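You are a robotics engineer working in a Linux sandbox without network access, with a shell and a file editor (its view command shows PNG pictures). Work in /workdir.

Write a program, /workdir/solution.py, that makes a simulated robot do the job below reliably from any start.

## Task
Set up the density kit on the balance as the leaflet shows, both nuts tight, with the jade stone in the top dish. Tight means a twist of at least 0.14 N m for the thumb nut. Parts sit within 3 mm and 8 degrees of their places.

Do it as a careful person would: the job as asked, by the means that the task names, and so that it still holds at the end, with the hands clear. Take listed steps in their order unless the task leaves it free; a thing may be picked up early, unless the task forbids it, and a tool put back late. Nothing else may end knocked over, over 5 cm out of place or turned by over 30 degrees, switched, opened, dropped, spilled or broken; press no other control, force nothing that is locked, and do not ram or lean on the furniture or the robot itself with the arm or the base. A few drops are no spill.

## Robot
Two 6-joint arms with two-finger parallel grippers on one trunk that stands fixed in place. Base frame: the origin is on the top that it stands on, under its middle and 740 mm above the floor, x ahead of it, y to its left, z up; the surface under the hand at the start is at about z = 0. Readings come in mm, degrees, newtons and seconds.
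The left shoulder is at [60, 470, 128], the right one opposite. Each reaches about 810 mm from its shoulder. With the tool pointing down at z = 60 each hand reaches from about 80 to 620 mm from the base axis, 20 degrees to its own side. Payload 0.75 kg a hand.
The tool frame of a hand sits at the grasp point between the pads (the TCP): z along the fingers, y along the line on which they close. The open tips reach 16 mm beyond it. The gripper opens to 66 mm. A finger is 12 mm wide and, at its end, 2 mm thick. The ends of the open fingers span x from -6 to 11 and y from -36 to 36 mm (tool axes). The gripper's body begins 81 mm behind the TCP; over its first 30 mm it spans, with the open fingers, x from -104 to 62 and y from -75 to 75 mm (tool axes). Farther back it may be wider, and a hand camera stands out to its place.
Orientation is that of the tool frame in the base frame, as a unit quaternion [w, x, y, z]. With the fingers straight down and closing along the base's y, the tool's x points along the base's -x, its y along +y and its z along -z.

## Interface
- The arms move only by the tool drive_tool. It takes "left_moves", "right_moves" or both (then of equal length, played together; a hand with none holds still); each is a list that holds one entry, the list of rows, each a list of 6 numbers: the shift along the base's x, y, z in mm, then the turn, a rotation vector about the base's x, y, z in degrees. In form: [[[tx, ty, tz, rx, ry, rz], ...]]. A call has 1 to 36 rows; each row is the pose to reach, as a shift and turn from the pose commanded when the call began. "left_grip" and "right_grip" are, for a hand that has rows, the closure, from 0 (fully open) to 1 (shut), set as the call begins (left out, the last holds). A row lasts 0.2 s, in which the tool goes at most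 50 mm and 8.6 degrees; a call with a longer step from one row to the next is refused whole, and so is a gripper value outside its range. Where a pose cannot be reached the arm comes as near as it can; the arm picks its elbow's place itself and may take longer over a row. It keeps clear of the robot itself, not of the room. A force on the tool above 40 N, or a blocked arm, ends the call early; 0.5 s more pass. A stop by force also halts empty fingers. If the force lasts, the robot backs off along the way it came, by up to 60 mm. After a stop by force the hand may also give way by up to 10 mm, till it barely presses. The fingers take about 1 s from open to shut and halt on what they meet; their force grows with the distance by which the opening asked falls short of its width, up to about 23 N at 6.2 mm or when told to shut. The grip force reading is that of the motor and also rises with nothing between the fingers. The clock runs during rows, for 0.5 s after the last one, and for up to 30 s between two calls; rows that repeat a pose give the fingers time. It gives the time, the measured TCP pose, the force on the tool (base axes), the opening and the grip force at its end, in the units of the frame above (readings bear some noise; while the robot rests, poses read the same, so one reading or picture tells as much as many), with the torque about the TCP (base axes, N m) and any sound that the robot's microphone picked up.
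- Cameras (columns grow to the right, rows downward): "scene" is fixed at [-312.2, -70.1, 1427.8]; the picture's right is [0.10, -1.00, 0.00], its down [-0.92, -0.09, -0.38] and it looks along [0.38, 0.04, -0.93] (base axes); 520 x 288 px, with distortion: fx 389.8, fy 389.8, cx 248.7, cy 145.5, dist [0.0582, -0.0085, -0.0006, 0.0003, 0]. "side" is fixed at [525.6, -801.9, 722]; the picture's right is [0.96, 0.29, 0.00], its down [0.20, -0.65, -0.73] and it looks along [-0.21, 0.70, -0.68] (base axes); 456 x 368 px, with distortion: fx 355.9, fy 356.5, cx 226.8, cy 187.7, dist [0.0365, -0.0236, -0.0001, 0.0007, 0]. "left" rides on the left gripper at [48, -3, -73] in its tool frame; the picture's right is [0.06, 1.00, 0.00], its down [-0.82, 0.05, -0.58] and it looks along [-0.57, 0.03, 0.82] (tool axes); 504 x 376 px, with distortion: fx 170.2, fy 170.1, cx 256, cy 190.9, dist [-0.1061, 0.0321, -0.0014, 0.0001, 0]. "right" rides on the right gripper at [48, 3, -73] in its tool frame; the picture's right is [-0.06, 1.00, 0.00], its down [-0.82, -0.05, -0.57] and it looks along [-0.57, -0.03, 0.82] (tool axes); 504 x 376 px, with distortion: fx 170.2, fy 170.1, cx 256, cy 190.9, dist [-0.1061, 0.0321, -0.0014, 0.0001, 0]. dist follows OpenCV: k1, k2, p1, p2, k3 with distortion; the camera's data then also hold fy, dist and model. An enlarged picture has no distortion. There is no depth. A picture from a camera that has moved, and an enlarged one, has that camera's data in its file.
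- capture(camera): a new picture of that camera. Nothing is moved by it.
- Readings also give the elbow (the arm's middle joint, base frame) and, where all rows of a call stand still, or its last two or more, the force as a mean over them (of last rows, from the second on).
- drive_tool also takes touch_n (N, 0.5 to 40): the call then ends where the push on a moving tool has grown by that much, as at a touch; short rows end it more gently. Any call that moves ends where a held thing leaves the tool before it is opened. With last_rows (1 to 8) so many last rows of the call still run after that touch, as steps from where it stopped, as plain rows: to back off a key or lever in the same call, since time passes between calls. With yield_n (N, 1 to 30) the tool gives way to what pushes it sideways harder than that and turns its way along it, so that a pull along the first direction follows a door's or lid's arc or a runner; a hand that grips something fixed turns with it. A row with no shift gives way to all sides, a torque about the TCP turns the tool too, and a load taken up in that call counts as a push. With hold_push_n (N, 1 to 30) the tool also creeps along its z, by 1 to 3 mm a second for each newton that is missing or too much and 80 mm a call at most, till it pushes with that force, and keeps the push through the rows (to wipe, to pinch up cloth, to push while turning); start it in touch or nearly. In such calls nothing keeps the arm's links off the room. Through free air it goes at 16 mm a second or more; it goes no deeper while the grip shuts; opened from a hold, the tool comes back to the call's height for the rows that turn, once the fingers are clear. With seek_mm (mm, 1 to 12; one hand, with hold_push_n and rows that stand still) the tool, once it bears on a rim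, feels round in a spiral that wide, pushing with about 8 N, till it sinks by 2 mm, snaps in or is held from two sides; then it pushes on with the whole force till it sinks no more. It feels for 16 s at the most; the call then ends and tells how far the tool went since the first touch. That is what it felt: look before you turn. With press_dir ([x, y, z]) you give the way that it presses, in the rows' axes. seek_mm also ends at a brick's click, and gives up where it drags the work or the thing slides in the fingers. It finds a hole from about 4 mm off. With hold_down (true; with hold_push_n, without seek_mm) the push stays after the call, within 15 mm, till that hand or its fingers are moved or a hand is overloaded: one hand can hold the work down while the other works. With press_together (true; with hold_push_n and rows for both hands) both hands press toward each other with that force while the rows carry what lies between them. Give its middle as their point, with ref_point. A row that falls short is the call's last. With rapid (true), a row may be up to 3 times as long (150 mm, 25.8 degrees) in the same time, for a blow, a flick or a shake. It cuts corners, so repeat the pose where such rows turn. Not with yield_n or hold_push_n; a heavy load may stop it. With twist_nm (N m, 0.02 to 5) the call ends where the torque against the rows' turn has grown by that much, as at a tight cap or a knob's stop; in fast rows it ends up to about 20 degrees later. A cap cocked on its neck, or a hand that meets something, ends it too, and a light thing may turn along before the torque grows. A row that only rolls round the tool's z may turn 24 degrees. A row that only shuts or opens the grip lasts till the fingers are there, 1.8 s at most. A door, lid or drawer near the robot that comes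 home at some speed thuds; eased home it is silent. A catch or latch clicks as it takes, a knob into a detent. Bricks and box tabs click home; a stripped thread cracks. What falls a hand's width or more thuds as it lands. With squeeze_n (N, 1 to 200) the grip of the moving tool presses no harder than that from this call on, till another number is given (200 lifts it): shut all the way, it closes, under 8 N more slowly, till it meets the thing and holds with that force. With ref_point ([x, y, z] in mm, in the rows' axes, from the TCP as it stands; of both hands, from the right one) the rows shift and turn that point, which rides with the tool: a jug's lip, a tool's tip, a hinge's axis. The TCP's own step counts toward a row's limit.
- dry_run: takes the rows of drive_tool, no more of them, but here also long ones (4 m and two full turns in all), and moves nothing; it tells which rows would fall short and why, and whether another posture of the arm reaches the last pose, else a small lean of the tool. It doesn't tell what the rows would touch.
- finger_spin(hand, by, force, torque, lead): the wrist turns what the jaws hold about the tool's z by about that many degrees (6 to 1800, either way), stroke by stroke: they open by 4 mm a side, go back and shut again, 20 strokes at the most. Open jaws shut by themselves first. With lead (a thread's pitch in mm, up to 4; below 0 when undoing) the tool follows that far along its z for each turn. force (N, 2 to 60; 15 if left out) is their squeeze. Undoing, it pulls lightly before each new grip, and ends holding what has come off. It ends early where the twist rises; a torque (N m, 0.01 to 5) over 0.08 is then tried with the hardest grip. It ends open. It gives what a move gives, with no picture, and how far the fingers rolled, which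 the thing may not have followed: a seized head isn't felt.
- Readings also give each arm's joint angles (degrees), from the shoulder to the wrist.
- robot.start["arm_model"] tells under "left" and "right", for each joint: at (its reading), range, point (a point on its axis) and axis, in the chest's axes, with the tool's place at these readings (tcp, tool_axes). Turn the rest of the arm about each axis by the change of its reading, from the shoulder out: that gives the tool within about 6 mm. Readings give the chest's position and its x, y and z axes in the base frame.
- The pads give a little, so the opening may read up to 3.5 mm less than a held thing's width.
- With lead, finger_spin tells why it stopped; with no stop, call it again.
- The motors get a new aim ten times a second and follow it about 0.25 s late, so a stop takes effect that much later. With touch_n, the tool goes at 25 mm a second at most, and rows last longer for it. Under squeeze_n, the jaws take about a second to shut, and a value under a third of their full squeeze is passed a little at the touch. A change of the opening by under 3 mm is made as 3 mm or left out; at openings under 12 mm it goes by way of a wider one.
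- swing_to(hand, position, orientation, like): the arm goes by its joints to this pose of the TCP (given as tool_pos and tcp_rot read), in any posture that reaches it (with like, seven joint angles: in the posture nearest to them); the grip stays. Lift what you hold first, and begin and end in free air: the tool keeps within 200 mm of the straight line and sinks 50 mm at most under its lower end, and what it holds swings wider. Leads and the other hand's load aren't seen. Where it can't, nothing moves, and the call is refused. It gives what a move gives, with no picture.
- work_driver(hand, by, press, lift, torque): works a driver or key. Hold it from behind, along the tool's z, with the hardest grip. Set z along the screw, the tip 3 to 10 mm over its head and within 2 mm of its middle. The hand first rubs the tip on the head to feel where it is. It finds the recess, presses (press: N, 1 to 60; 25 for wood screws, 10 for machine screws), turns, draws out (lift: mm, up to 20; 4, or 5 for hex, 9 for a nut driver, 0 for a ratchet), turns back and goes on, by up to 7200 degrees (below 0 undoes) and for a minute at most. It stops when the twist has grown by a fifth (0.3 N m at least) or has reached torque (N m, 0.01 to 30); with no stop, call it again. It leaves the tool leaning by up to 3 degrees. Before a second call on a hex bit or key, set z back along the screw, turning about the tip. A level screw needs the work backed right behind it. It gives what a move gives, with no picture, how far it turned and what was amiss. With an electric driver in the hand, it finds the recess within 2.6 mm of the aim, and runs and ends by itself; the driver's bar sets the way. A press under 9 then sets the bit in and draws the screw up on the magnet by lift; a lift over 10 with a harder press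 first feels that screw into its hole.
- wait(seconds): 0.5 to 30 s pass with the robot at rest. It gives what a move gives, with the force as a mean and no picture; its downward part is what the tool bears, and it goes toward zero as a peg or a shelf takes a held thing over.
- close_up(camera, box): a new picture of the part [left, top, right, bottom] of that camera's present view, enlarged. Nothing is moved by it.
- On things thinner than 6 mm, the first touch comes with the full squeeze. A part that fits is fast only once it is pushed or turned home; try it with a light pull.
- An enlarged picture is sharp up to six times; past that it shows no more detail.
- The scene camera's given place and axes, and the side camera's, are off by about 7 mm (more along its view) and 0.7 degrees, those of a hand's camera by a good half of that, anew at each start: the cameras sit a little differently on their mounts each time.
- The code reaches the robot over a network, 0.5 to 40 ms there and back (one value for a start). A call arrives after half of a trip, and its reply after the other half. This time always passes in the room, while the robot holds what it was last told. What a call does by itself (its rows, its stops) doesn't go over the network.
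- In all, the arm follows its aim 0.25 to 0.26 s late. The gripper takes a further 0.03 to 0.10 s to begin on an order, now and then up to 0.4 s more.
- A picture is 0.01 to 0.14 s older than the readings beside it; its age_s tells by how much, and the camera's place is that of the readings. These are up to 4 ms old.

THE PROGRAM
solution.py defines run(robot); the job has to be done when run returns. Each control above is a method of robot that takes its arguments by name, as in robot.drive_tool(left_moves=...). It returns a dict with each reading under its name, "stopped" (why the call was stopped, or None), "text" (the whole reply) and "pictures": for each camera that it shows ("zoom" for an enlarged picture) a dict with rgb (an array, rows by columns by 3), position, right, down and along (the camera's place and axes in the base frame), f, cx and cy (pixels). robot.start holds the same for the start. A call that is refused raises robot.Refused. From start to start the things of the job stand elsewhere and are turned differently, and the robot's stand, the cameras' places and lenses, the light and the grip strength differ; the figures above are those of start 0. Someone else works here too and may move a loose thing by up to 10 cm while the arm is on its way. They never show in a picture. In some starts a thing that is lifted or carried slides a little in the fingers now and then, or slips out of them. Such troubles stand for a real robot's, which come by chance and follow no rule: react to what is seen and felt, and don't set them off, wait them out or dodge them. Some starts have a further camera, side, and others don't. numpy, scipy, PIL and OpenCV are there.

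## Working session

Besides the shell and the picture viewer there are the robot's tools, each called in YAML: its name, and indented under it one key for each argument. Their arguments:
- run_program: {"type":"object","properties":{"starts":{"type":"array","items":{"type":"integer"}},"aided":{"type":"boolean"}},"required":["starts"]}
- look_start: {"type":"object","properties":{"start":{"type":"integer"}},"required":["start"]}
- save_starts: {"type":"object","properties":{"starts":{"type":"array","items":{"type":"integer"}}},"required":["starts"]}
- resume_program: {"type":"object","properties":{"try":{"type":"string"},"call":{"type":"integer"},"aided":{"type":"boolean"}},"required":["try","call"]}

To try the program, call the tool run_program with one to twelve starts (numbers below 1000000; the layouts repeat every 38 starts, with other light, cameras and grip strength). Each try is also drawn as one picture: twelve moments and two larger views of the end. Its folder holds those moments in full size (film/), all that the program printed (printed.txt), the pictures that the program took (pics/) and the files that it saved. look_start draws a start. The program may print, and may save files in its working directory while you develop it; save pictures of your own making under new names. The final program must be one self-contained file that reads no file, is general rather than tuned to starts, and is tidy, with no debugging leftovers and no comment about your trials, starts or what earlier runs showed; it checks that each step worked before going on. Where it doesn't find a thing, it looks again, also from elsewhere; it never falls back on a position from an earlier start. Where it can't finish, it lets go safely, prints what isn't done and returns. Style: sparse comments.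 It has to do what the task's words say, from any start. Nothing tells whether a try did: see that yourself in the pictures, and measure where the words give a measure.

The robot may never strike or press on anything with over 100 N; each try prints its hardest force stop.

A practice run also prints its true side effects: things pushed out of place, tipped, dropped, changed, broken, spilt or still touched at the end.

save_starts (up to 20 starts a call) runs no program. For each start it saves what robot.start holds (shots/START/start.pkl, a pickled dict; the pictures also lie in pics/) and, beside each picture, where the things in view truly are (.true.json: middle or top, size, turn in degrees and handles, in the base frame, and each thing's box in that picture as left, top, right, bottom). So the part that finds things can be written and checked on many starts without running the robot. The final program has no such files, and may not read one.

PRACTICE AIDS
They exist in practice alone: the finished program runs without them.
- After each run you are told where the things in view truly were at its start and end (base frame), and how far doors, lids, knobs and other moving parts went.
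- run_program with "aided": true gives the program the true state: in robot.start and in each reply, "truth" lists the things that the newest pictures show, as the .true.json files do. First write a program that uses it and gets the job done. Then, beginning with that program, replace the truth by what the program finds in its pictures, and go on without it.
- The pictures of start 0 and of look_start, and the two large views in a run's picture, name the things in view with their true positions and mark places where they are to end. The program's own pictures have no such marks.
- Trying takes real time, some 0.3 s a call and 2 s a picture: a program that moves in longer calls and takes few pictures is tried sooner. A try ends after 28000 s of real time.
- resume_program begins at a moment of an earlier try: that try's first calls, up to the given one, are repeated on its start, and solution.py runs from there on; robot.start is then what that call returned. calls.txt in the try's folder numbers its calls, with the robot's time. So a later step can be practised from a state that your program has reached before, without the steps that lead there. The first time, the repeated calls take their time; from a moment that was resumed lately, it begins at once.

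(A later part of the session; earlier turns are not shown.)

```bash
cd /workdir && cat src/g_eyes.py && cat dev_tail.py main_a.py
```

```text
# ---------------------------------------------------------------- seeing
GOOD_FIT = 0.4
FLAT = spread(0, 0, 0.3, 0.15, 0.15, 0)
TABLE, FAR_SIDE = ((-20, -540), (620, 540)), ((380, -260), (720, 260))
TIERS = (('balance',), ('leaflet', 'holder'), ('frame', 'bridge', 'bar', 'beaker'),
         ('hanger', 'thermometer', 'post', 'collar', 'dish', 'jade', 'weight', 'nut'))
PLACES = np.mgrid[30:571:30, -510:511:30, 5:6].reshape(3, -1).T


def colour_doubt(name, light, red, blue):
    """How much the colour, given as logarithms against what is round the thing, speaks against its name."""
    if name in ('bar', 'collar'):
        return 0.25 * (light > -0.2)
    if name in ('jade', 'bridge'):
        return 0.45 * (red > -0.25)
    if name in ('nut', 'post', 'frame', 'hanger'):
        return 0.2 * (max(abs(red), abs(blue)) > 0.22 or light < -0.4)
    if name in ('weight', 'dish'):
        return 0.2 * (red < -0.25 or blue > -0.35 and light < 0.1)
    return 0


def corners(T, xs, ys, zs):
    return apply(T, [(x, y, z) for x in xs for y in ys for z in zs])


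def bounds(thing, margin=0.0):
    low, high = thing.shape.skin()[1:]
    return corners(thing.pose, *zip(low - margin, high + margin))


class Eyes:
    def __init__(self, robot, belief, arms, things):
        self.robot, self.belief, self.arms, self.things = robot, belief, arms, things
        self.hands = [arm.hand for arm in arms]
        self.wide = Picture(robot.start['pictures']['scene'])
        self.camera, self.side = Node(belief, None, self.wide.given, spread(7, 7, 14, 0.7, 0.7, 0.7)), 'scene'
        self.duds, self.unseen = [], np.ones(len(PLACES))

    def picture(self, owner, points=None):
        """A picture from the camera of an arm or of the scene, enlarged round the points if they are given."""
        wide, box = owner.wide, None
        if points is not None:
            size = np.array([wide.w, wide.h], float)
            u = np.clip(wide.project(apply(inv(owner.camera.pose), points)), 0, size)
            share = max(((u.max(0) - u.min(0) + 8) / size).max(), 1 / 6)
            corner = np.clip((u.max(0) + u.min(0) - share * size) / 2, 0, (1 - share) * size)
            box = np.r_[corner, corner + share * size].tolist() if share < 0.8 else None
        reply = self.robot.close_up(camera=owner.side, box=box) if box else self.robot.capture(camera=owner.side)
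        if owner in self.arms:
            owner.take(reply)
        return Picture(reply['pictures']['zoom' if box else owner.side])

    def mosaic(self, owner, area):
        """Enlarged pictures of an area of the table, joined into one with about a pixel to the millimetre."""
        size = np.array([owner.wide.w, owner.wide.h], float)
        P = apply(inv(owner.camera.pose), corners(np.eye(4), *zip(*area), (0, 60)))
        u = np.clip(owner.wide.project(P), 0.06 * size * (owner in self.arms), size - 0.06 * size * (owner in self.arms))
        tile = size / np.clip(np.linalg.norm(P, axis=1).mean() / owner.wide.f[0], 2, 6)
        low = np.minimum(u.min(0), size - tile)
        high = np.maximum(u.max(0) - tile, low)
        xs, ys = (np.linspace(a, b, int(np.ceil((b - a) / (0.88 * t))) + 1) for a, b, t in zip(low, high, tile))
        boxes = [np.r_[x, y, (x, y) + tile].tolist() for x in xs for y in ys]
        return Picture(stitch([self.robot.close_up(camera=owner.side, box=box)['pictures']['zoom'] for box in boxes]))

    def screens(self, owner, skip=()):
        """What may stand in the camera's way. A held thing may seem to dip into what it bears on."""
        give = 2.5 * any(t.parent in self.hands for t in skip)
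        out = [(t.shape, raised(t.pose, -give)) for t in self.things if t.found and t not in skip]
        for arm in self.arms:
            out += arm.parts[arm is owner:]
        return out

    def measure(self, node, group, pic, owner, screens, wider=0):
        cov = 2 * self.belief.doubt(node, owner.camera) + spread(0.3, 0.3, 0.3, 0.2, 0.2, 0.2) + wider
        found = fit([(pic, owner.camera.pose, screens)], group, node.pose, cov)
        if found:
            found.pull = (found.H + np.linalg.inv(cov)) @ untwist(inv(node.pose) @ found.T)
        return found

    def accept(self, node, found, owner):
        """Take in a fit, trusting it no further than the shapes are right."""
        to_eye = inv(node.pose) @ owner.camera.pose[:, 3]
        model = spread(0.05, 0.05, 0.05, 0.06, 0.06, 0.06)
        model[:3, :3] += 0.003 ** 2 * np.outer(to_eye[:3], to_eye[:3])
        cap = np.linalg.inv(np.eye(6) + found.H @ model)
        self.belief.learn(self.belief.between(node, owner.camera), cap @ found.H, cap @ found.pull)

    def catch_up(self, thing, pic, owner, wider):
        """Follow the thing, with all that rides on it, if it fits clearly better elsewhere within the range wider."""
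        members = [thing] + [t for t in self.things if t.found and t.rides_on(thing)]
        group, screens = [(t.shape, t.on(thing)) for t in members], self.screens(owner, members)
        near, far = (self.measure(thing, group, pic, owner, screens, w) for w in (0, wider))
        if far and far.count > 25 and far.score > max(GOOD_FIT, near.score + 0.04 if near and near.odd < 25 else 0):
            thing.loosen(wider)
            far.H = far.H / 2
            far.pull = far.pull / 2
            self.accept(thing, far, owner)

    def match(self, thing, pic, owner, wider=None):
        """Fit the thing in the picture: True, False, or None where too little of it shows."""
        if wider is not None:
            self.catch_up(thing, pic, owner, wider)
        found = self.measure(thing, [(thing.shape, np.eye(4))], pic, owner, self.screens(owner, [thing]))
        if found is None or found.count < 14:
            return None
        if found.score < GOOD_FIT or found.odd > 25:
            return False
        self.accept(thing, found, owner)
        C = inv(owner.camera.pose)
        still = [(t.shape, C @ t.pose) for t in self.things if t.found and t is not thing and t.parent not in self.hands]
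        pic.claim(outline(pic, thing.shape, C @ found.T, still))
        return True

    def calibrate(self, arm):
        """Find the camera's place on the hand from the fingers in its picture."""
        found = self.measure(arm.hand, [(fingertips_shape(arm.width), np.eye(4))], self.picture(arm), arm, [])
        if found and found.score > 0.5:
            self.accept(arm.hand, found, arm)
            return True
        return False

    def hidden(self, points, eye, more=()):
        """Which of the points the large things keep from the eye."""
        out = np.zeros(len(points), bool)
        large = [(t.shape, t.pose) for t in self.things if t.found and t.middle[2] > 15]
        for shape, T in large + [(s, np.eye(4)) for s in ROOM[2:]] + list(more):
            out |= shape.hides(apply(inv(T), points), apply(inv(T), eye), -8)
        return out

    def sees(self, arm, T, points):
        """Which of the points the hand's camera has in plain view from the tool's pose T."""
        C = T @ arm.camera.local
        P = apply(inv(C), points)
        near = (P[:, 2] > 40) & (np.linalg.norm(P, axis=1) < 520) & arm.wide.inside(arm.wide.project(P), 45)
        return near & ~self.hidden(points, C[:3, 3], gripper(T, 66)[1:])

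    def expect(self, near):
        """Begin a search anew, with the odds on the places near the point if one is given."""
        self.unseen = 1.0 - self.hidden(PLACES, np.array([300, 0, 9000]))
        if near is not None:
            self.unseen *= 1 + 60 * np.exp(-((PLACES - near)[:, :2] ** 2).sum(1) / 80 ** 2)

    def likeliest(self):
        """The part of the table that is most worth a look, and the odds of the places round it."""
        apart = np.linalg.norm(PLACES[:, None] - PLACES, axis=2)
        k = (np.exp(-(apart / 110) ** 2) @ self.unseen).argmax()
        odds = self.unseen * (apart[k] < 190)
        self.unseen[apart[k] < 100] *= 0.6
        return PLACES[k], odds

    def search(self, owner, area, close=None):
        """Look over an area of the table for all that is not found yet, the large things first.

        A picture close, if given, is an enlarged one of a small area."""
        pic, B = close or self.mosaic(owner, area), inv(owner.camera.pose)
        for tier in TIERS:
            lost = {t.name: t for t in sorted(self.things, key=lambda t: t.fell) if t.name in tier and not t.located}
            screens = self.screens(owner) + [(ROOM[3], np.eye(4))]
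            screens += [(FOREARM, chain(arm.base, arm.q)[2]) for arm in self.arms if arm is not owner]
            filled = pic.cover([(s, B @ T) for s, T in screens])
            free = 1 - cv2.dilate(filled, np.ones((5, 5), np.uint8))
            finds = [f for thing in lost.values() for f in self.spot(thing, pic, owner, area, screens, free)]
            for f in sorted(finds, key=lambda f: -f.worth):
                thing = next((t for t in self.things if t.name == f.name and not t.located), None)
                others = [(t.shape, t.pose) for t in self.things if t.found] + [(s, np.eye(4)) for s in ROOM[2:]]
                if thing and f.worth > 0.47:
                    flat = raised(f.flat, 1)
                    if all(gap(thing.shape, flat, s, T, 1) > -3 and norm((T - flat)[:3, 3]) > 15 for s, T in others):
                        self.adopt(thing, f, owner)
        within = ((PLACES[:, :2] > area[0]) & (PLACES[:, :2] < area[1])).all(1)
        if owner in self.arms:
            self.unseen[within & self.sees(owner, owner.hand.pose, PLACES)] *= 0.04
        else:
            self.unseen[within & ~self.hidden(PLACES, owner.camera.pose[:3, 3], screens[-8:])] *= 0.2

    def spot(self, thing, pic, owner, area, screens, free):
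        """Fits of that kind of thing on the table, each with its worth."""
        K, C = thing.kind, owner.camera.pose
        doubt = np.sqrt(np.diag(self.belief.doubt(owner.camera)))
        depth, lean = np.clip(2 * doubt[:3].max(), 4, 12), np.clip(doubt[3:].max(), 0.8, 4)
        for rest in K.rests + K.falls * thing.fell:
            period = K.period if abs(rest[2, 2]) > 0.99 else 360
            within, yaws = (FAR_SIDE, (-120, -60)) if thing.name == 'leaflet' else (area, (0, period))
            poses, step, turn_step = scan(pic, C, K.shape, rest, yaws, within, free, 5 if period else 8)
            cov = spread(step / 2 + 3, step / 2 + 3, depth, lean, lean, turn_step / 1.5 if period else 0.01)
            for T in poses:
                f = fit([(pic, C, screens)], [(K.shape, np.eye(4))], T, about(T, pose(T[:3, 3]), cov), 2)
                if f and f.count > 11:
                    upright = f.T @ inv(rest)
                    f.name, f.period, f.flat = thing.name, period, shift(*upright[:2, 3]) @ rz(yaw_of(upright)) @ rest
                    f.worth = self.worth(f, pic, C, free)
                    yield f

    def worth(self, f, pic, C, free):
        """A fit's score, less where it is much hidden, has the wrong colour or has led astray before."""
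        shape, T = KINDS[f.name].shape, inv(C) @ f.T
        shown = f.count / max(len(outline(pic, shape, T).w), 1)
        worth = f.score - 0.004 * f.odd - max(0, 0.6 - shown) - 0.1 * (not pic.inside(pic.project(T[:3, 3])))
        worth -= 0.12 * sum(name == f.name and norm(p - f.flat[:3, 3]) < 15 for name, p in self.duds)
        body, k = pic.cover([(shape, T)]), int(6 * pic.f[0] / norm(T[:3, 3]))
        near, far = (cv2.dilate(body, np.ones((n * k + 1,) * 2, np.uint8)) for n in (2, 4))
        masks = [m * free > 0 for m in (cv2.erode(body, np.ones((3, 3), np.uint8)), far - near)]
        if min(m.sum() for m in masks) < 4:
            return worth - 0.15
        r, g, b = np.subtract(*[np.median(np.log(pic.rgb[m] + 8.0), axis=0) for m in masks])
        return worth - colour_doubt(f.name, (r + g + b) / 3, r - g, b - g)

    def adopt(self, thing, f, owner):
        cov = spread(60, 60, 0, 0, 0, 20 if f.period else 0.1) + FLAT * (100 if thing.fell else 30 if thing.name == 'post' else 1)
        thing.put(None, f.flat, about(f.flat, pose(f.flat[:3, 3]), cov))
        thing.located, f.pull = True, f.H @ untwist(inv(f.flat) @ f.T)
        self.accept(thing, f, owner)


# ================================================================ DEV ONLY
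import pickle, time, traceback, os, sys
np.set_printoptions(precision=2, suppress=True, linewidth=200)
class Recorder:
    def __init__(s, robot, n0=0):
        s.robot, s.start, s.n, s.log, s.clock = robot, robot.start, n0, [], 0
        s.Refused = getattr(robot, 'Refused', Exception)
    def __getattr__(s, name):
        def call(**k):
            r = getattr(s.robot, name)(**k); s.n += 1; s.clock = r.get('clock', s.clock)
            s.log.append((s.n, name, k, {a: b for a, b in r.items() if a not in ('pictures',)}))
            if r.get('stopped'): say('STOPPED', r['stopped'])
            if 'sound' in r.get('text', '') or 'heard' in r.get('text', ''): say('SOUND', [l for l in r['text'].split('\n') if 'sound' in l or 'heard' in l])
            return r
        return call
REC = None; OUT = None; T0 = time.time()
def say(*a):
    if OUT: print('%4d %5.0f' % (REC.n, time.time() - T0), *a, file=OUT, flush=True)
JOBKEYS = ('ready', 'inspected')
def save_state(job, path, extra=None):
    nodes = job.belief.nodes; ix = lambda n: None if n is None else nodes.index(n)
    st = dict(P=job.belief.P, n=REC.n, extra=extra, placed={k: ix(t) for k, t in job.placed.items()}, nodes=[], arms=[], job={k: getattr(job, k) for k in JOBKEYS}, last=job.arms.index(job.last))
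    for n in nodes:
        st['nodes'].append({k: (ix(v) if k == 'parent' else v) for k, v in vars(n).items() if k in ('parent', 'local', 'located', 'fell', 'missed', 'turned', 'firm', 'q', 'offset', 'play') })
    for a in job.arms: st['arms'].append(dict(x=a.lag.x, P=a.lag.P, held=ix(a.held), plain={k: getattr(a, k) for k in ('aim', 'width', 'known', 'held_width', 'unseen', 'reply') if k != 'reply'}))
    pickle.dump(st, open(path, 'wb'))
def load_state(job, path):
    st = pickle.load(open(path, 'rb')); nodes = job.belief.nodes; job.belief.P = st['P']
    for n, d in zip(nodes, st['nodes']):
        for k, v in d.items(): k != 'tight' and setattr(n, k, (None if v is None else nodes[v]) if k == 'parent' else v)
    for a, d in zip(job.arms, st['arms']):
        a.lag.x, a.lag.P, a.held = d['x'], d['P'], None if d['held'] is None else nodes[d['held']]; vars(a).update(d['plain'])
        a.hand.nudge(np.zeros(len(st['P'])))
    job.placed = {k: nodes[i] for k, i in st['placed'].items()}; vars(job).update(st['job']); job.last = job.arms[st['last']]
    return st
def truth_pose(t):
    c = np.array(t['centre'], float); n = t['name']
    if n == 'density balance': return shift(c[0], c[1]) @ rz(t['yaw']) @ shift(y=20)
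    if n == 'leaflet': return shift(c[0], c[1]) @ rz(t['yaw']) @ shift(y=-96)
    if n == 'thermometer post': return None
    return shift(c[0], c[1], t['foot_top_z'][0]) @ rz(t['yaw'])
NAMES = {'density balance': 'balance', 'dust collar': 'collar', 'weighing frame': 'frame', 'counterweight': 'weight', 'beaker bridge': 'bridge', 'small beaker': 'beaker', 'thermometer post': 'post', 'thermometer': 'thermometer', 'cross bar': 'bar', 'basket hanger': 'hanger', 'weighing dish': 'dish', 'jade stone': 'jade', 'thumb nut': 'nut', 'parts holder': 'holder', 'leaflet': 'leaflet'}
def post_poses(t):
    c = np.array(t['centre'], float); up = t['foot_top_z'][1] > 20
    rests = [rx(90)] if up else [rx(90) @ rz(90), rx(90) @ rz(-90)]
    return [pose([c[0], c[1], 17.3 if up else 4.9]) @ rz(t['yaw'] + a) @ R @ shift(0, -13.3, -39) for R in rests for a in (0, 90, 180, 270)]
def set_truth(job, truth, post=0):
    for t in truth:
        name = NAMES[t['name']]; th = next((x for x in job.things if x.name == name and not x.located), None)
        if th is None: continue
        T = post_poses(t)[post] if name == 'post' else truth_pose(t)
        A = adjoint(inv(T) @ pose(T[:3, 3]))
        th.put(None, T, A @ (spread(2, 2, 0, 0, 0, 2 if th.kind.period else .1) + FLAT * (30 if name == 'post' else 1)) @ A.T); th.located = True
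SHOW = {'n': None}
def flush_show():
    if SHOW['n'] is not None: cv2.imwrite('v/%04d.jpg' % SHOW['n'], SHOW['im'], [1, 88]); SHOW['n'] = None
def hook(job):
    os.makedirs('v', exist_ok=True); os.makedirs('m', exist_ok=True)
    measure = job.eyes.measure
    def m(node, group, pic, owner, screens, wider=0):
        T_before, doubt = node.pose, job.belief.doubt(node, owner.camera)
        f = measure(node, group, pic, owner, screens, wider); name = getattr(node, 'name', 'fingers'); shape = group[0][0]
        if sys._getframe(2).f_code.co_name == 'catch_up' or sys._getframe(1).f_code.co_name == 'catch_up':
            SHOW['cu'] = SHOW.get('cu', [])[-1:] + [f]
            a = SHOW['cu'][0]
            if np.ndim(wider) and f and f.count > 25 and f.score > max(GOOD_FIT, a.score + .04 if a and a.odd < 25 else 0): say('    CATCH UP %s %.2f -> %.2f n%d' % (name, a.score if a else 0, f.score, f.count), untwist(inv(T_before) @ f.T))
            return f
        if SHOW['n'] != REC.n:
            flush_show(); SHOW.update(n=REC.n, im=cv2.resize(cv2.cvtColor(pic.rgb, cv2.COLOR_RGB2BGR), None, fx=1.5, fy=1.5), k=0, recs=[])
            cv2.putText(SHOW['im'], '%d %s' % (REC.n, owner.side), (4, 16), 0, .55, (0, 0, 255), 1, cv2.LINE_AA)
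        if f and f.count >= 14:
            C = inv(owner.camera.pose); o = outline(pic, shape, C @ f.T, [(s, C @ S) for s, S in screens], 6)
            col = [(0, 0, 255), (0, 255, 0), (255, 255, 0), (255, 0, 255), (0, 255, 255)][SHOW['k'] % 5]; SHOW['k'] += 1
            for u in o.u: cv2.circle(SHOW['im'], tuple(int(round(a)) for a in ((u + .5) * 1.5 - .5) * 8), 6, col, -1, cv2.LINE_AA, 3)
            cv2.putText(SHOW['im'], '%s %.2f n%d odd%.0f' % (name, f.score, f.count, f.odd), (4, 16 + 16 * SHOW['k']), 0, .45, col, 1, cv2.LINE_AA)
            say('    fit %s%s %.2f n%d odd %.1f' % (name, '', f.score, f.count, f.odd), untwist(inv(T_before) @ f.T))
            SHOW['recs'].append(dict(name=name, T=C @ f.T, T0=C @ T_before, doubt=doubt, score=f.score, count=f.count, odd=f.odd, held=getattr(owner, 'held', None) is node))
            st = dict(recs=SHOW['recs'], side=owner.side, cam=dict(f=pic.f[0], fy=pic.f[1], cx=pic.c[0], cy=pic.c[1], dist=pic.dist), C=owner.camera.pose,
                      things=[(t.name, C @ t.pose) for t in job.things if t.found], hands=[(a.side, C @ a.hand.pose, a.width) for a in job.arms])
            pickle.dump(st, open('m/%04d.pkl' % REC.n, 'wb'))
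        return f
    job.eyes.measure = m
    def wrap_(name, before=None, after=None):
        fn = getattr(job, name, None)
        if fn is None: return
        def w(*a, **k):
            if before: say(name, before(*a, **k))
            r = fn(*a, **k)
            if after and after(r, *a, **k): say(name + '>', after(r, *a, **k))
            return r
        setattr(job, name, w)
    def rel(arm, base, seat, s):
        miss, h = job.stance(arm.held, base, seat, s); T = inv(seat) @ arm.held.on(base); sd = np.sqrt(np.diag(job.belief.doubt(arm.held, base)))
        return 'miss %s h %.1f yaw %.1f tilt %.1f sd %s F %s%s' % (miss[:2], h, miss[5], angle(T[:3, 2], UP), sd[:3].round(1), arm.reply[arm.side + '_force'], ' UNSEEN' * bool(arm.unseen))
    rq = lambda q: None if q is None else q.round(0)
    wrap_('check_again', lambda k: STEPS[k].name); wrap_('centre', lambda arm, t, s: untwist(inv(job.seat_of(s)[1]) @ t.on(job.seat_of(s)[0])).round(1))
    tilt = lambda T: 'tilt %.0f' % angle(T[:3, 2], -UP)
    wrap_('pick', lambda arm, thing, G, width, lift, *a: '%s %s %s q %s' % (arm.side, thing.name, tilt(thing.pose @ G), rq(ik(arm.base, thing.pose @ G))))
    wrap_('close_on', lambda arm, thing, G, width: untwist(inv(G) @ inv(thing.pose) @ arm.hand.pose), lambda r, arm, thing, G, width: 'width %.1f' % arm.width)
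    wrap_('sink', None, lambda r, arm, *a: '%.1f' % r)
    wrap_('insert', lambda arm, base, seat, s, *a: '%s %s q %s' % (arm.side, s.name, rq(ik(arm.base, base.pose @ seat @ inv(arm.held.local)))))
    wrap_('see_seat', None, lambda r, arm, base, seat, s, *a, **k: '%s%s' % (rel(arm, base, seat, s), '' if r else ' NOKIT'))
    wrap_('lose', lambda t, *a: t.name); wrap_('stow', lambda arm: arm.held.name); wrap_('look_at', None, lambda r, p, d, *a: '%s %s d%.0f' % (r and r.side, np.round(p), d)); wrap_('examine', lambda t: t.name); wrap_('find_again', lambda arm, t: t.name); wrap_('regrip', lambda *a: '')
    wrap_('confirm', None, lambda r, arm, t, s, *a: '%s %s' % (t.name, untwist(inv(job.seat_of(s)[1]) @ t.on(job.seat_of(s)[0])).round(1)))
    adopt, search, attempt, advance = job.eyes.adopt, job.eyes.search, job.attempt, job.advance
    def adopt_(t, f, owner): adopt(t, f, owner); say('  FOUND', t.name, owner.side, '%.2f' % f.worth, t.middle.round(0), 'yaw %.0f lean %.0f' % (yaw_of(t.pose), angle(t.pose[:3, 2], UP)))
    def search_(owner, area, *a): search(owner, area, *a); say('searched', owner.side, 'missing', [t.name for t in job.things if not t.found])
    def attempt_(action):
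        def act():
            try: action()
            except Exception as e:
                tb = traceback.extract_tb(sys.exc_info()[2]); say('TROUBLE', repr(e)[:170], '<'.join(f.name for f in tb[::-1] if f.name not in ('w', 'act', 'moving', 'advance_')))
                if not isinstance(e, Trouble): say(traceback.format_exc())
                raise
        return attempt(act)
    def advance_():
        todo = job.left_to_do(); tag = '%d_%d' % (todo[0] if todo else 14, REC.n)
        if job.ready: checkpoint(job, tag); say('=== STEP', (todo[0], STEPS[todo[0]].name) if todo else 'inspect', 'clock', REC.clock)
        if job.ready and todo and todo[0] >= STOP_AT: job.inspected = True; return
        advance()
    job.eyes.adopt, job.eyes.search, job.attempt, job.advance = adopt_, search_, attempt_, advance_
    wrap_('put_down', lambda arm, X: X[:3, 3]); wrap_('hand_over', lambda arm, X, *a: X[:3, 3])
    def after_settle(r, arm, goal, point, *a, **k):
        return '%s %s' % (r, np.r_[apply(arm.hand.pose, point) - apply(goal, point), diff(arm.hand.pose, goal)[3:]])
    wrap_('settle', None, after_settle)
    wrap_('learn_arm', None, lambda r, arm: 'offsets %s sd %s' % (arm.hand.offset, np.sqrt(np.diag(job.belief.P)[arm.hand.slot])))
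    wrap_('swivel', None, lambda r, arm, X, H, a, b, **k: '%.0f..%.0f went %.0f twist %.2f w %.1f F %s grip %s' % (a, b, r, arm.twist, arm.width, arm.reply[arm.side + '_force'], arm.reply[arm.side + '_finger_force']))
    wrap_('see_kit', None, lambda r, arm, *a: 'frame %s' % untwist(inv(STEPS[1].seat) @ job.the('frame').on(job.the('balance')) @ rz(180 * (abs(yaw_of(job.the('frame').local)) > 90))) if 1 in job.placed and not arm.held else '')
    job.wrap_, job.rel = wrap_, rel
def begin(robot):
    """Sets up the recorder and the job, from a checkpoint where RESUME names one."""
    global REC, OUT
    OUT = open('log.txt', 'w'); REC = Recorder(robot)
    if RESUME:
        REC.start = pickle.load(open(os.path.dirname(RESUME) + '/start.pkl', 'rb'))
    pickle.dump(REC.start, open('start.pkl', 'wb'))
    job = Job(REC); st = None
    if RESUME:
        st = load_state(job, RESUME); REC.n = st['n']
    hook(job)
    return job, st
def finish():
    flush_show(); pickle.dump(REC.log, open('calls.pkl', 'wb')); say('END clock', REC.clock, 'cpu %.0f' % time.process_time())
def checkpoint(job, tag, extra=None):
    save_state(job, 'ck_%s.pkl' % tag, extra); say('CHECKPOINT', tag, 'call', REC.n)
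STOP_AT = 99

def run(robot):
    global STOP_AT
    job, st = begin(robot)
    if ARGS: STOP_AT = int(ARGS[0]) or 99
    try:
        job.work()
    except Exception:
        say(traceback.format_exc()); print(traceback.format_exc()[-300:])
    print('left', job.left_to_do(), 'clock', REC.clock)
    finish()
```

```bash
cd /workdir && cat src/f_plan.py
```

```text
# ---------------------------------------------------------------- choosing postures, grips and ways
FOREARM = Shape()
FOREARM.rod(38, -30, 320)
NEVER = 1e3


def opening(width):
    return min(66.0, width + 18)


def strain(arm, q):
    """How awkward the posture is."""
    if q is None or q[2] < 28 or not 14 < q[4] < 121 or abs(q[3]) > 115 or abs(q[5]) > 165 or q[2] > 168:
        return NEVER
    swing = max(300 * np.sin(np.radians(q[1] + a)) * np.sin(np.radians(q[0])) + extra for a, extra in ((0, -10), (11.2, 0)))
    if arm.side == 'left' and swing > 65 or abs(q[0]) > 125:
        return NEVER
    return (max(0, 62 - q[2]) / 22) ** 2 + (max(0, 35 - q[4], q[4] - 105) / 14) ** 2 + (q[3] / 80) ** 2 + (q[5] / 170) ** 4


class Planner:
    def __init__(self, arms, things):
        self.arms, self.things = arms, things

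    def other(self, arm):
        return self.arms[arm is self.arms[0]]

    def obstacles(self, arm, skip=(), partner=False):
        out = [(s, np.eye(4)) for s in ROOM]
        out += [(t.shape, t.pose) for t in self.things if t.found and t not in skip and t is not arm.held]
        if partner:
            other = self.other(arm)
            out += other.parts + [(FOREARM, chain(other.base, other.q)[2])]
        return out

    @staticmethod
    def room(parts, obstacles, limit):
        for a, A in parts:
            for b, B in obstacles:
                limit = gap(a, A, b, B, limit)
                if limit <= 0:
                    return limit
        return limit

    def crowding(self, arm, T, width, rise, obstacles):
        """How tight it is for the gripper at the pose T and on the way straight up from it."""
        body, fingers = 20.0, 6.0
        for height in np.linspace(0, rise, int(rise / 30) + 2):
            parts = gripper(raised(T, height), width)
            body = self.room(parts[:1], obstacles, body)
            fingers = self.room([(s, raised(S, 5 * (height == 0))) for s, S in parts[1:]], obstacles, fingers)
            if body < 5 or fingers < 2:
                return NEVER
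        if self.room([(FOREARM, chain(arm.base, arm.joints(T))[2])], obstacles, 20) < 20:
            return NEVER
        return ((20 - body) / 9) ** 2 + ((6 - fingers) / 2.5) ** 2

    @staticmethod
    def effort(arm, T, rise):
        low = strain(arm, ik(arm.base, T))
        if low == NEVER:
            return NEVER
        failed = sum(max(0, 6 - norm(d[3:]) / 5) for d in (diff(T, S) for S in arm.misses) if norm(d[:3]) < 30)
        return 0.6 * low + 0.4 * strain(arm, ik(arm.base, raised(T, rise))) + failed

    def best_pose(self, arm, poses, G, width, rise, obstacles, limit=50.0):
        """Of the poses of a thing, the cost and index of the best one for the grip G."""
        best = limit, None
        for cost, k in sorted((self.effort(arm, X @ G, rise), k) for k, X in enumerate(poses)):
            if cost >= best[0]:
                break
            cost += self.crowding(arm, poses[k] @ G, width, rise, obstacles)
            if cost < best[0] and not arm.meets_itself(poses[k] @ G):
                best = cost, k
        return best

    def holds(self, thing, poses, grips, rise, spare):
        """For each arm and grip that will do at one of the poses: the cost and the index of that pose."""
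        out = {}
        for arm in self.arms:
            obstacles = self.obstacles(arm, [thing])
            for i, (G, width, _) in enumerate(grips):
                cost, k = self.best_pose(arm, poses, G, min(66, width + spare), rise, obstacles, 15.0)
                if k is not None:
                    out[arm, i] = cost, k
        return out

    def strokes(self, thing, poses, grips, rise, spare):
        """As holds, for poses in a ring round a thread: the start of the longest clockwise stroke."""
        out = {}
        for arm in self.arms:
            obstacles = self.obstacles(arm, [thing])
            for i, (G, width, _) in enumerate(grips):
                joints = [ik(arm.base, X @ G) for X in poses]
                good = [self.effort(arm, X @ G, 14) < 3 and self.crowding(arm, X @ G, width + spare, 14, obstacles) < 4
                        for X in poses]
                for k, X in enumerate(poses):
                    n = 0
                    while n < 22 and good[k - n] and good[k - n - 1] and norm(joints[k - n] - joints[k - n - 1]) < 45:
                        n += 1
                    cost = 24 / max(n, 1) + self.effort(arm, X @ G, rise) / 2 if n > 1 else NEVER
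                    if cost < out.get((arm, i), (20,))[0]:
                        out[arm, i] = cost, k
        return out

    def arc(self, arm, thing, X, G, width):
        """How far the tool, at G on the thing's pose X, can turn clockwise about the thing's axis."""
        obstacles, q = self.obstacles(arm, [thing]), ik(arm.base, X @ G)
        for a in range(5, 330, 5):
            T = X @ rz(-a) @ G
            q = ik(arm.base, T, q)
            if strain(arm, q) > 3.5 or self.crowding(arm, T, width, 0, obstacles) > 5:
                break
        return a - 5

    def spots(self, thing, arms, count=10):
        """Free places on the table, those first that the arms reach with ease."""
        P = apply(lying(thing.shape, pose(R=thing.pose[:3, :3])), thing.shape.skin()[0])
        pad = Shape()
        pad.rod(np.hypot(P[:, 0], P[:, 1]).max() + 25, 1, 60)
        obstacles = self.obstacles(arms[0], [thing])[1:]
        grid = [(x, y) for x in range(90, 541, 30) for y in range(-420, 421, 30)]
        out = []
        for x, y in sorted(grid, key=lambda p: sum((norm(p - arm.base[:2]) - 380) ** 2 for arm in arms)):
            if all(np.hypot(x - a, y - b) > 50 for a, b in out) and self.room([(pad, shift(x, y))], obstacles, 5) > 4:
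                out.append((x, y))
                if len(out) == count:
                    break
        return out

    def stand(self, arm, thing, G, width, rests, drop=0):
        """A pose, as near to one of the rests as the grip G allows, in which to let the thing go on the table."""
        obstacles, spots = self.obstacles(arm, [thing]), self.spots(thing, [arm])
        for rest in rests:
            steeper = unit(np.cross(UP, (rest @ G)[:3, 2]))
            for lean in (0, 7, 13, 19):
                X = lying(thing.shape, turn(lean * steeper) @ rest)
                poses = [shift(x, y, drop) @ rz(a) @ X for x, y in spots for a in range(0, 360, 30)]
                if self.room(gripper(X @ G, width)[:1], obstacles[:1], 6) + drop > 5.5:
                    k = self.best_pose(arm, poses, G, opening(width), 45, obstacles, 15.0)[1]
                    if k is not None:
                        return poses[k]
        return None

    def stopover(self, thing, grips, first, second):
        """Where to put the thing down so that a hold of first brings it and one of second takes it on.

        Both map (arm, grip index) to a cost."""
        best, rest = (NEVER, None, None), lying(thing.shape, pose(R=thing.pose[:3, :3]))
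        yaws = [rz(a) @ rest for a in range(0, 360, 30 if len(thing.turns()) < 3 else 360)]
        for a, b in ((a, b) for a in self.arms for b in self.arms):
            ends = [sorted((c, i) for (arm, i), c in end.items() if arm is mine)[:4] for end, mine in ((first, a), (second, b))]
            if not all(ends) or ends[0][0][0] + ends[1][0][0] >= best[0]:
                continue
            obstacles = self.obstacles(a, [thing])
            for x, y in self.spots(thing, (a, b)):
                for Y in yaws:
                    poses = [shift(x, y) @ Y @ S for S in thing.turns()]
                    total, legs = 0, []
                    for end, arm, later in ((ends[0], a, ends[1][0][0]), (ends[1], b, 0)):
                        leg = best[0] - total - later, None, None
                        for cost, i in end:
                            if cost < leg[0]:
                                G, width, _ = grips[i]
                                more, k = self.best_pose(arm, poses, G, opening(width), 45, obstacles, min(leg[0] - cost, 15))
                                leg = leg if k is None else (cost + more, i, k)
                        if leg[1] is None:
                            break
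                        total += leg[0]
                        legs.append(leg)
                    else:
                        best = total + 0.1, (a, legs[0][1]), poses[legs[0][2]]
        return best

    def takes(self, thing):
        """Grips from above on a thing that does not stand upright."""
        X, grips = thing.pose, []
        floor = apply(X, thing.shape.skin()[0])[:, 2].min() + 0.8
        for point, axis, width, cost in thing.kind.handles:
            p = apply(X, point)
            for across in (X[:3, axis], -X[:3, axis]):
                for tilt in (-35, -20, 0, 15, 30, 42) if abs(across[2]) < 0.4 else ():
                    T = grasp(p, max(floor, p[2] - 6), np.degrees(np.arctan2(-across[0], across[1])), tilt)
                    G = inv(X) @ pose(p) @ turn(np.degrees(np.cross(T[:3, 1], across))) @ pose(-p) @ T
                    coming = [part for back in (0, 15, 30) for part in gripper(G @ shift(z=-back), width + 10)]
                    if self.room(coming, [(thing.shape, np.eye(4))], 2) > 1:
                        grips.append((G, width, cost + abs(tilt) / 25))
        return grips

    def clash(self, *grips):
        """How awkward two grips on one thing are together, as either hand comes or leaves with its fingers open."""
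        least = 10
        for backs in ((0, 0), (0, 1), (1, 0), (0, 12), (12, 0), (0, 28), (28, 0)):
            hands = [gripper(G @ shift(z=-back), w + (14 if back else -1.5)) for (G, w), back in zip(grips, backs)]
            least = self.room(*hands, least)
            if least < 2.5:
                return NEVER
        return ((10 - least) / 4) ** 2 + ((angle(*[G[:3, 2] for G, _ in grips]) - 95) / 40) ** 2

    def meeting(self, giver, G1, G2, thing):
        """The cost and pose of the thing in the air at which the giver, holding it by G1, offers it for the grip G2."""
        taker, across = self.other(giver), unit(G2[:3, 2] - G1[:3, 2]) * giver.sign
        down = unit(G1[:3, 2] + G2[:3, 2])
        level = inv(pose((G1[:3, 3] + G2[:3, 3]) / 2, np.c_[np.cross(across, -down), across, -down]))
        poses = [shift(x, y, z) @ rz(yaw) @ ry(pitch) @ rx(roll) @ level for x in (220, 320, 400) for y in (-80, 80)
                 for z in (150, 260, 360) for yaw in (-25, 0, 25) for pitch in (-50, -25, 0) for roll in (-15, 15)]
        obstacles = self.obstacles(giver, [thing])
        costs = [strain(giver, ik(giver.base, X @ G1)) + strain(taker, ik(taker.base, X @ G2)) + X[2, 3] / 300 for X in poses]
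        for k in np.argsort(costs)[:60]:
            X = poses[k]
            parts = gripper(X @ G1, 66) + gripper(X @ G2, 66) + [(thing.shape, X)]
            if costs[k] < 20 and self.room(parts, obstacles, 40) >= 40:
                return costs[k], X
        return NEVER, None

    def rightings(self, thing, takes, onward):
        """For each arm and take, the best way on: to stand the thing up, or to pass it to the other arm's grip of onward."""
        spins, grips, out = thing.kind.turns[::1 if thing.kind.period else 6], thing.kind.grips, {}
        for giver in self.arms:
            last = sorted((c, i) for (arm, i), c in onward.items() if arm is not giver)[:9]
            for j, (G, width, first) in enumerate(takes):
                if len(thing.kind.rests) == 1 and G[2, 2] < -0.5:
                    if self.stand(giver, thing, G, width, thing.kind.rests) is not None:
                        out[giver, j] = first + 2, None, None, None
                pairs = [(cost + self.clash((G, width), (S @ grips[i][0], grips[i][1])), i, k)
                         for cost, i in last for k, S in enumerate(spins) if first < 3]
                for cost, i, k in sorted(pairs)[:3]:
                    more, X = self.meeting(giver, G, spins[k] @ grips[i][0], thing) if cost < NEVER else (NEVER, None)
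                    if first + cost + more / 2 < out.get((giver, j), (50,))[0]:
                        out[giver, j] = first + cost + more / 2, i, spins[k], X
        return out

    def view(self, arm, point, distance, taken=(), floor=0, merit=None):
        """The cost and pose from which the hand's camera sees the point, unlike the poses taken."""
        obstacles, options = self.obstacles(arm), []
        for azimuth in range(0, 360, 20):
            for tilt in (-10, 5, 20, 35, 50):
                R = rz(azimuth) @ ry(180 - tilt)
                T = pose(point) @ R @ ry(-12) @ shift(z=-distance) @ ry(12) @ shift(-48, 0, 73)
                alike = sum(max(0, 1 - norm(diff(T, S)[3:]) / 90) for S in taken)
                cost = strain(arm, ik(arm.base, T))
                if cost < NEVER and T[2, 3] > floor:
                    options.append((cost + 6 * alike + (tilt / 70) ** 2 - (merit(T) if merit else 0), T))
        for cost, T in sorted(options, key=lambda o: o[0]):
            if self.room(gripper(T, 66), obstacles, 35) >= 35:
                return cost, T
        return NEVER, None

    def way(self, arm, T):
        """Joint angles along a clear way to the pose T, and the pace at which to go."""
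        start, goal = arm.q, ik(arm.base, T)
        if goal is None:
            raise Trouble('the %s arm does not reach that far' % arm.side)
        obstacles = self.obstacles(arm, partner=True)
        ends = [(fk(arm.base, q)[:3, 3], self.free(arm, q, obstacles, 30)) for q in (start, goal)]

        def clear(q):
            if q is None or strain(arm, q) == NEVER and min(norm(q - start), norm(q - goal)) > 25:
                return False
            p = fk(arm.base, q)[:3, 3]
            need = min([30 - slack] + [room - 3 + 0.15 * max(norm(p - at) - 9 * slack, 0) for at, room in ends])
            return self.free(arm, q, obstacles, max(need, 0.1)) >= need

        def passable(*corners):
            path = self.sample(arm, corners)
            return all(clear(q) for q in path[1::3] + path[2::3] + path[::3])

        z = [p[2] for p, _ in ends]
        overs = [self.above(arm, start, top - z[0]) + self.above(arm, goal, top - z[1])
                 for top in max(z) + np.array([0, 40, 90, 150])]
        for slack in (0, 7, 13):
            for vias in [[]] + overs:
                if passable(start, *vias, goal):
                    return self.sample(arm, [start, *vias, goal]), 1 - slack / 25
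        for slack in (7, 13):
            corners = self.explore(start, goal, passable, 70 * slack)
            if corners:
                return self.sample(arm, corners), 0.7 - slack / 50
        raise Trouble('the %s arm finds no clear way' % arm.side)

    @staticmethod
    def explore(start, goal, passable, rounds):
        """Grow trees of postures from both ends until they meet, then cut the corners that can be cut."""
        chance, trees = np.random.default_rng(rounds), ([[start]], [[goal]])
        low, high = np.minimum(start, goal) - (25, 35, 20, 40, 30, 40), np.maximum(start, goal) + (25, 15, 30, 40, 30, 40)
        for k in range(rounds):
            target = chance.uniform(low, high) if k % 4 < 2 else trees[k % 2][-1][-1] + chance.normal(0, 10, 6)
            for tree, steps in ((trees[k % 2], 1), (trees[1 - k % 2], 20)):
                branch = min(tree, key=lambda b: norm(b[-1] - target))
                for _ in range(steps):
                    q = branch[-1] + (target - branch[-1]) * min(1, 14 / max(norm(target - branch[-1]), 1e-6))
                    if norm(target - branch[-1]) < 1e-3 or not passable(branch[-1], q):
                        break
                    branch = branch + [q]
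                    tree.append(branch)
                if steps == 1:
                    first, target = branch, branch[-1]
            if norm(branch[-1] - target) < 1e-3:
                corners = (first + branch[-2::-1])[::1 - 2 * (k % 2)]
                for _ in range(40):
                    i, j = sorted(chance.integers(0, len(corners), 2))
                    if j > i + 1 and passable(corners[i], corners[j]):
                        del corners[i + 1:j]
                return corners
        return None

    @staticmethod
    def levelled(arm, q):
        """The posture near q in which the held thing leans by 6 degrees at most."""
        X = fk(arm.base, q) @ arm.held.local
        righting = unit(np.cross(X[:3, 2], UP)) * max(angle(X[:3, 2], UP) - 6, 0)
        level = ik(arm.base, moved(X, np.r_[0, 0, 0, righting]) @ inv(arm.held.local), q)
        return level if level is not None and norm(level - q) < 70 else None

    def free(self, arm, q, obstacles, limit):
        F = chain(arm.base, q)
        parts = gripper(F[6], arm.width) + [(FOREARM, F[2])]
        if arm.held:
            parts.append((arm.held.shape, F[6] @ arm.held.local))
        return self.room(parts, obstacles, limit)

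    def sample(self, arm, corners):
        path = []
        for a, b in zip(corners, corners[1:]):
            n = int(max(norm(diff(fk(arm.base, a), fk(arm.base, b))[:3]) / 18, np.abs(b - a).max() / 4)) + 1
            path += list(np.linspace(a, b, n + 1)[1:])
        return [self.levelled(arm, q) for q in path] if arm.held and arm.held.name == 'beaker' and arm.held.pose[2, 2] > 0.9 else path

    @staticmethod
    def above(arm, q, height):
        """A list of one posture that much higher, or of none."""
        T = fk(arm.base, q)
        inward = unit(np.r_[arm.base[:2] - T[:2, 3], 0])
        for pull in (0, 20, 45, 75, 110, 150, -40, -90):
            up = ik(arm.base, pose(pull * inward) @ raised(T, height))
            if strain(arm, up) < NEVER:
                return [up]
        return []
```

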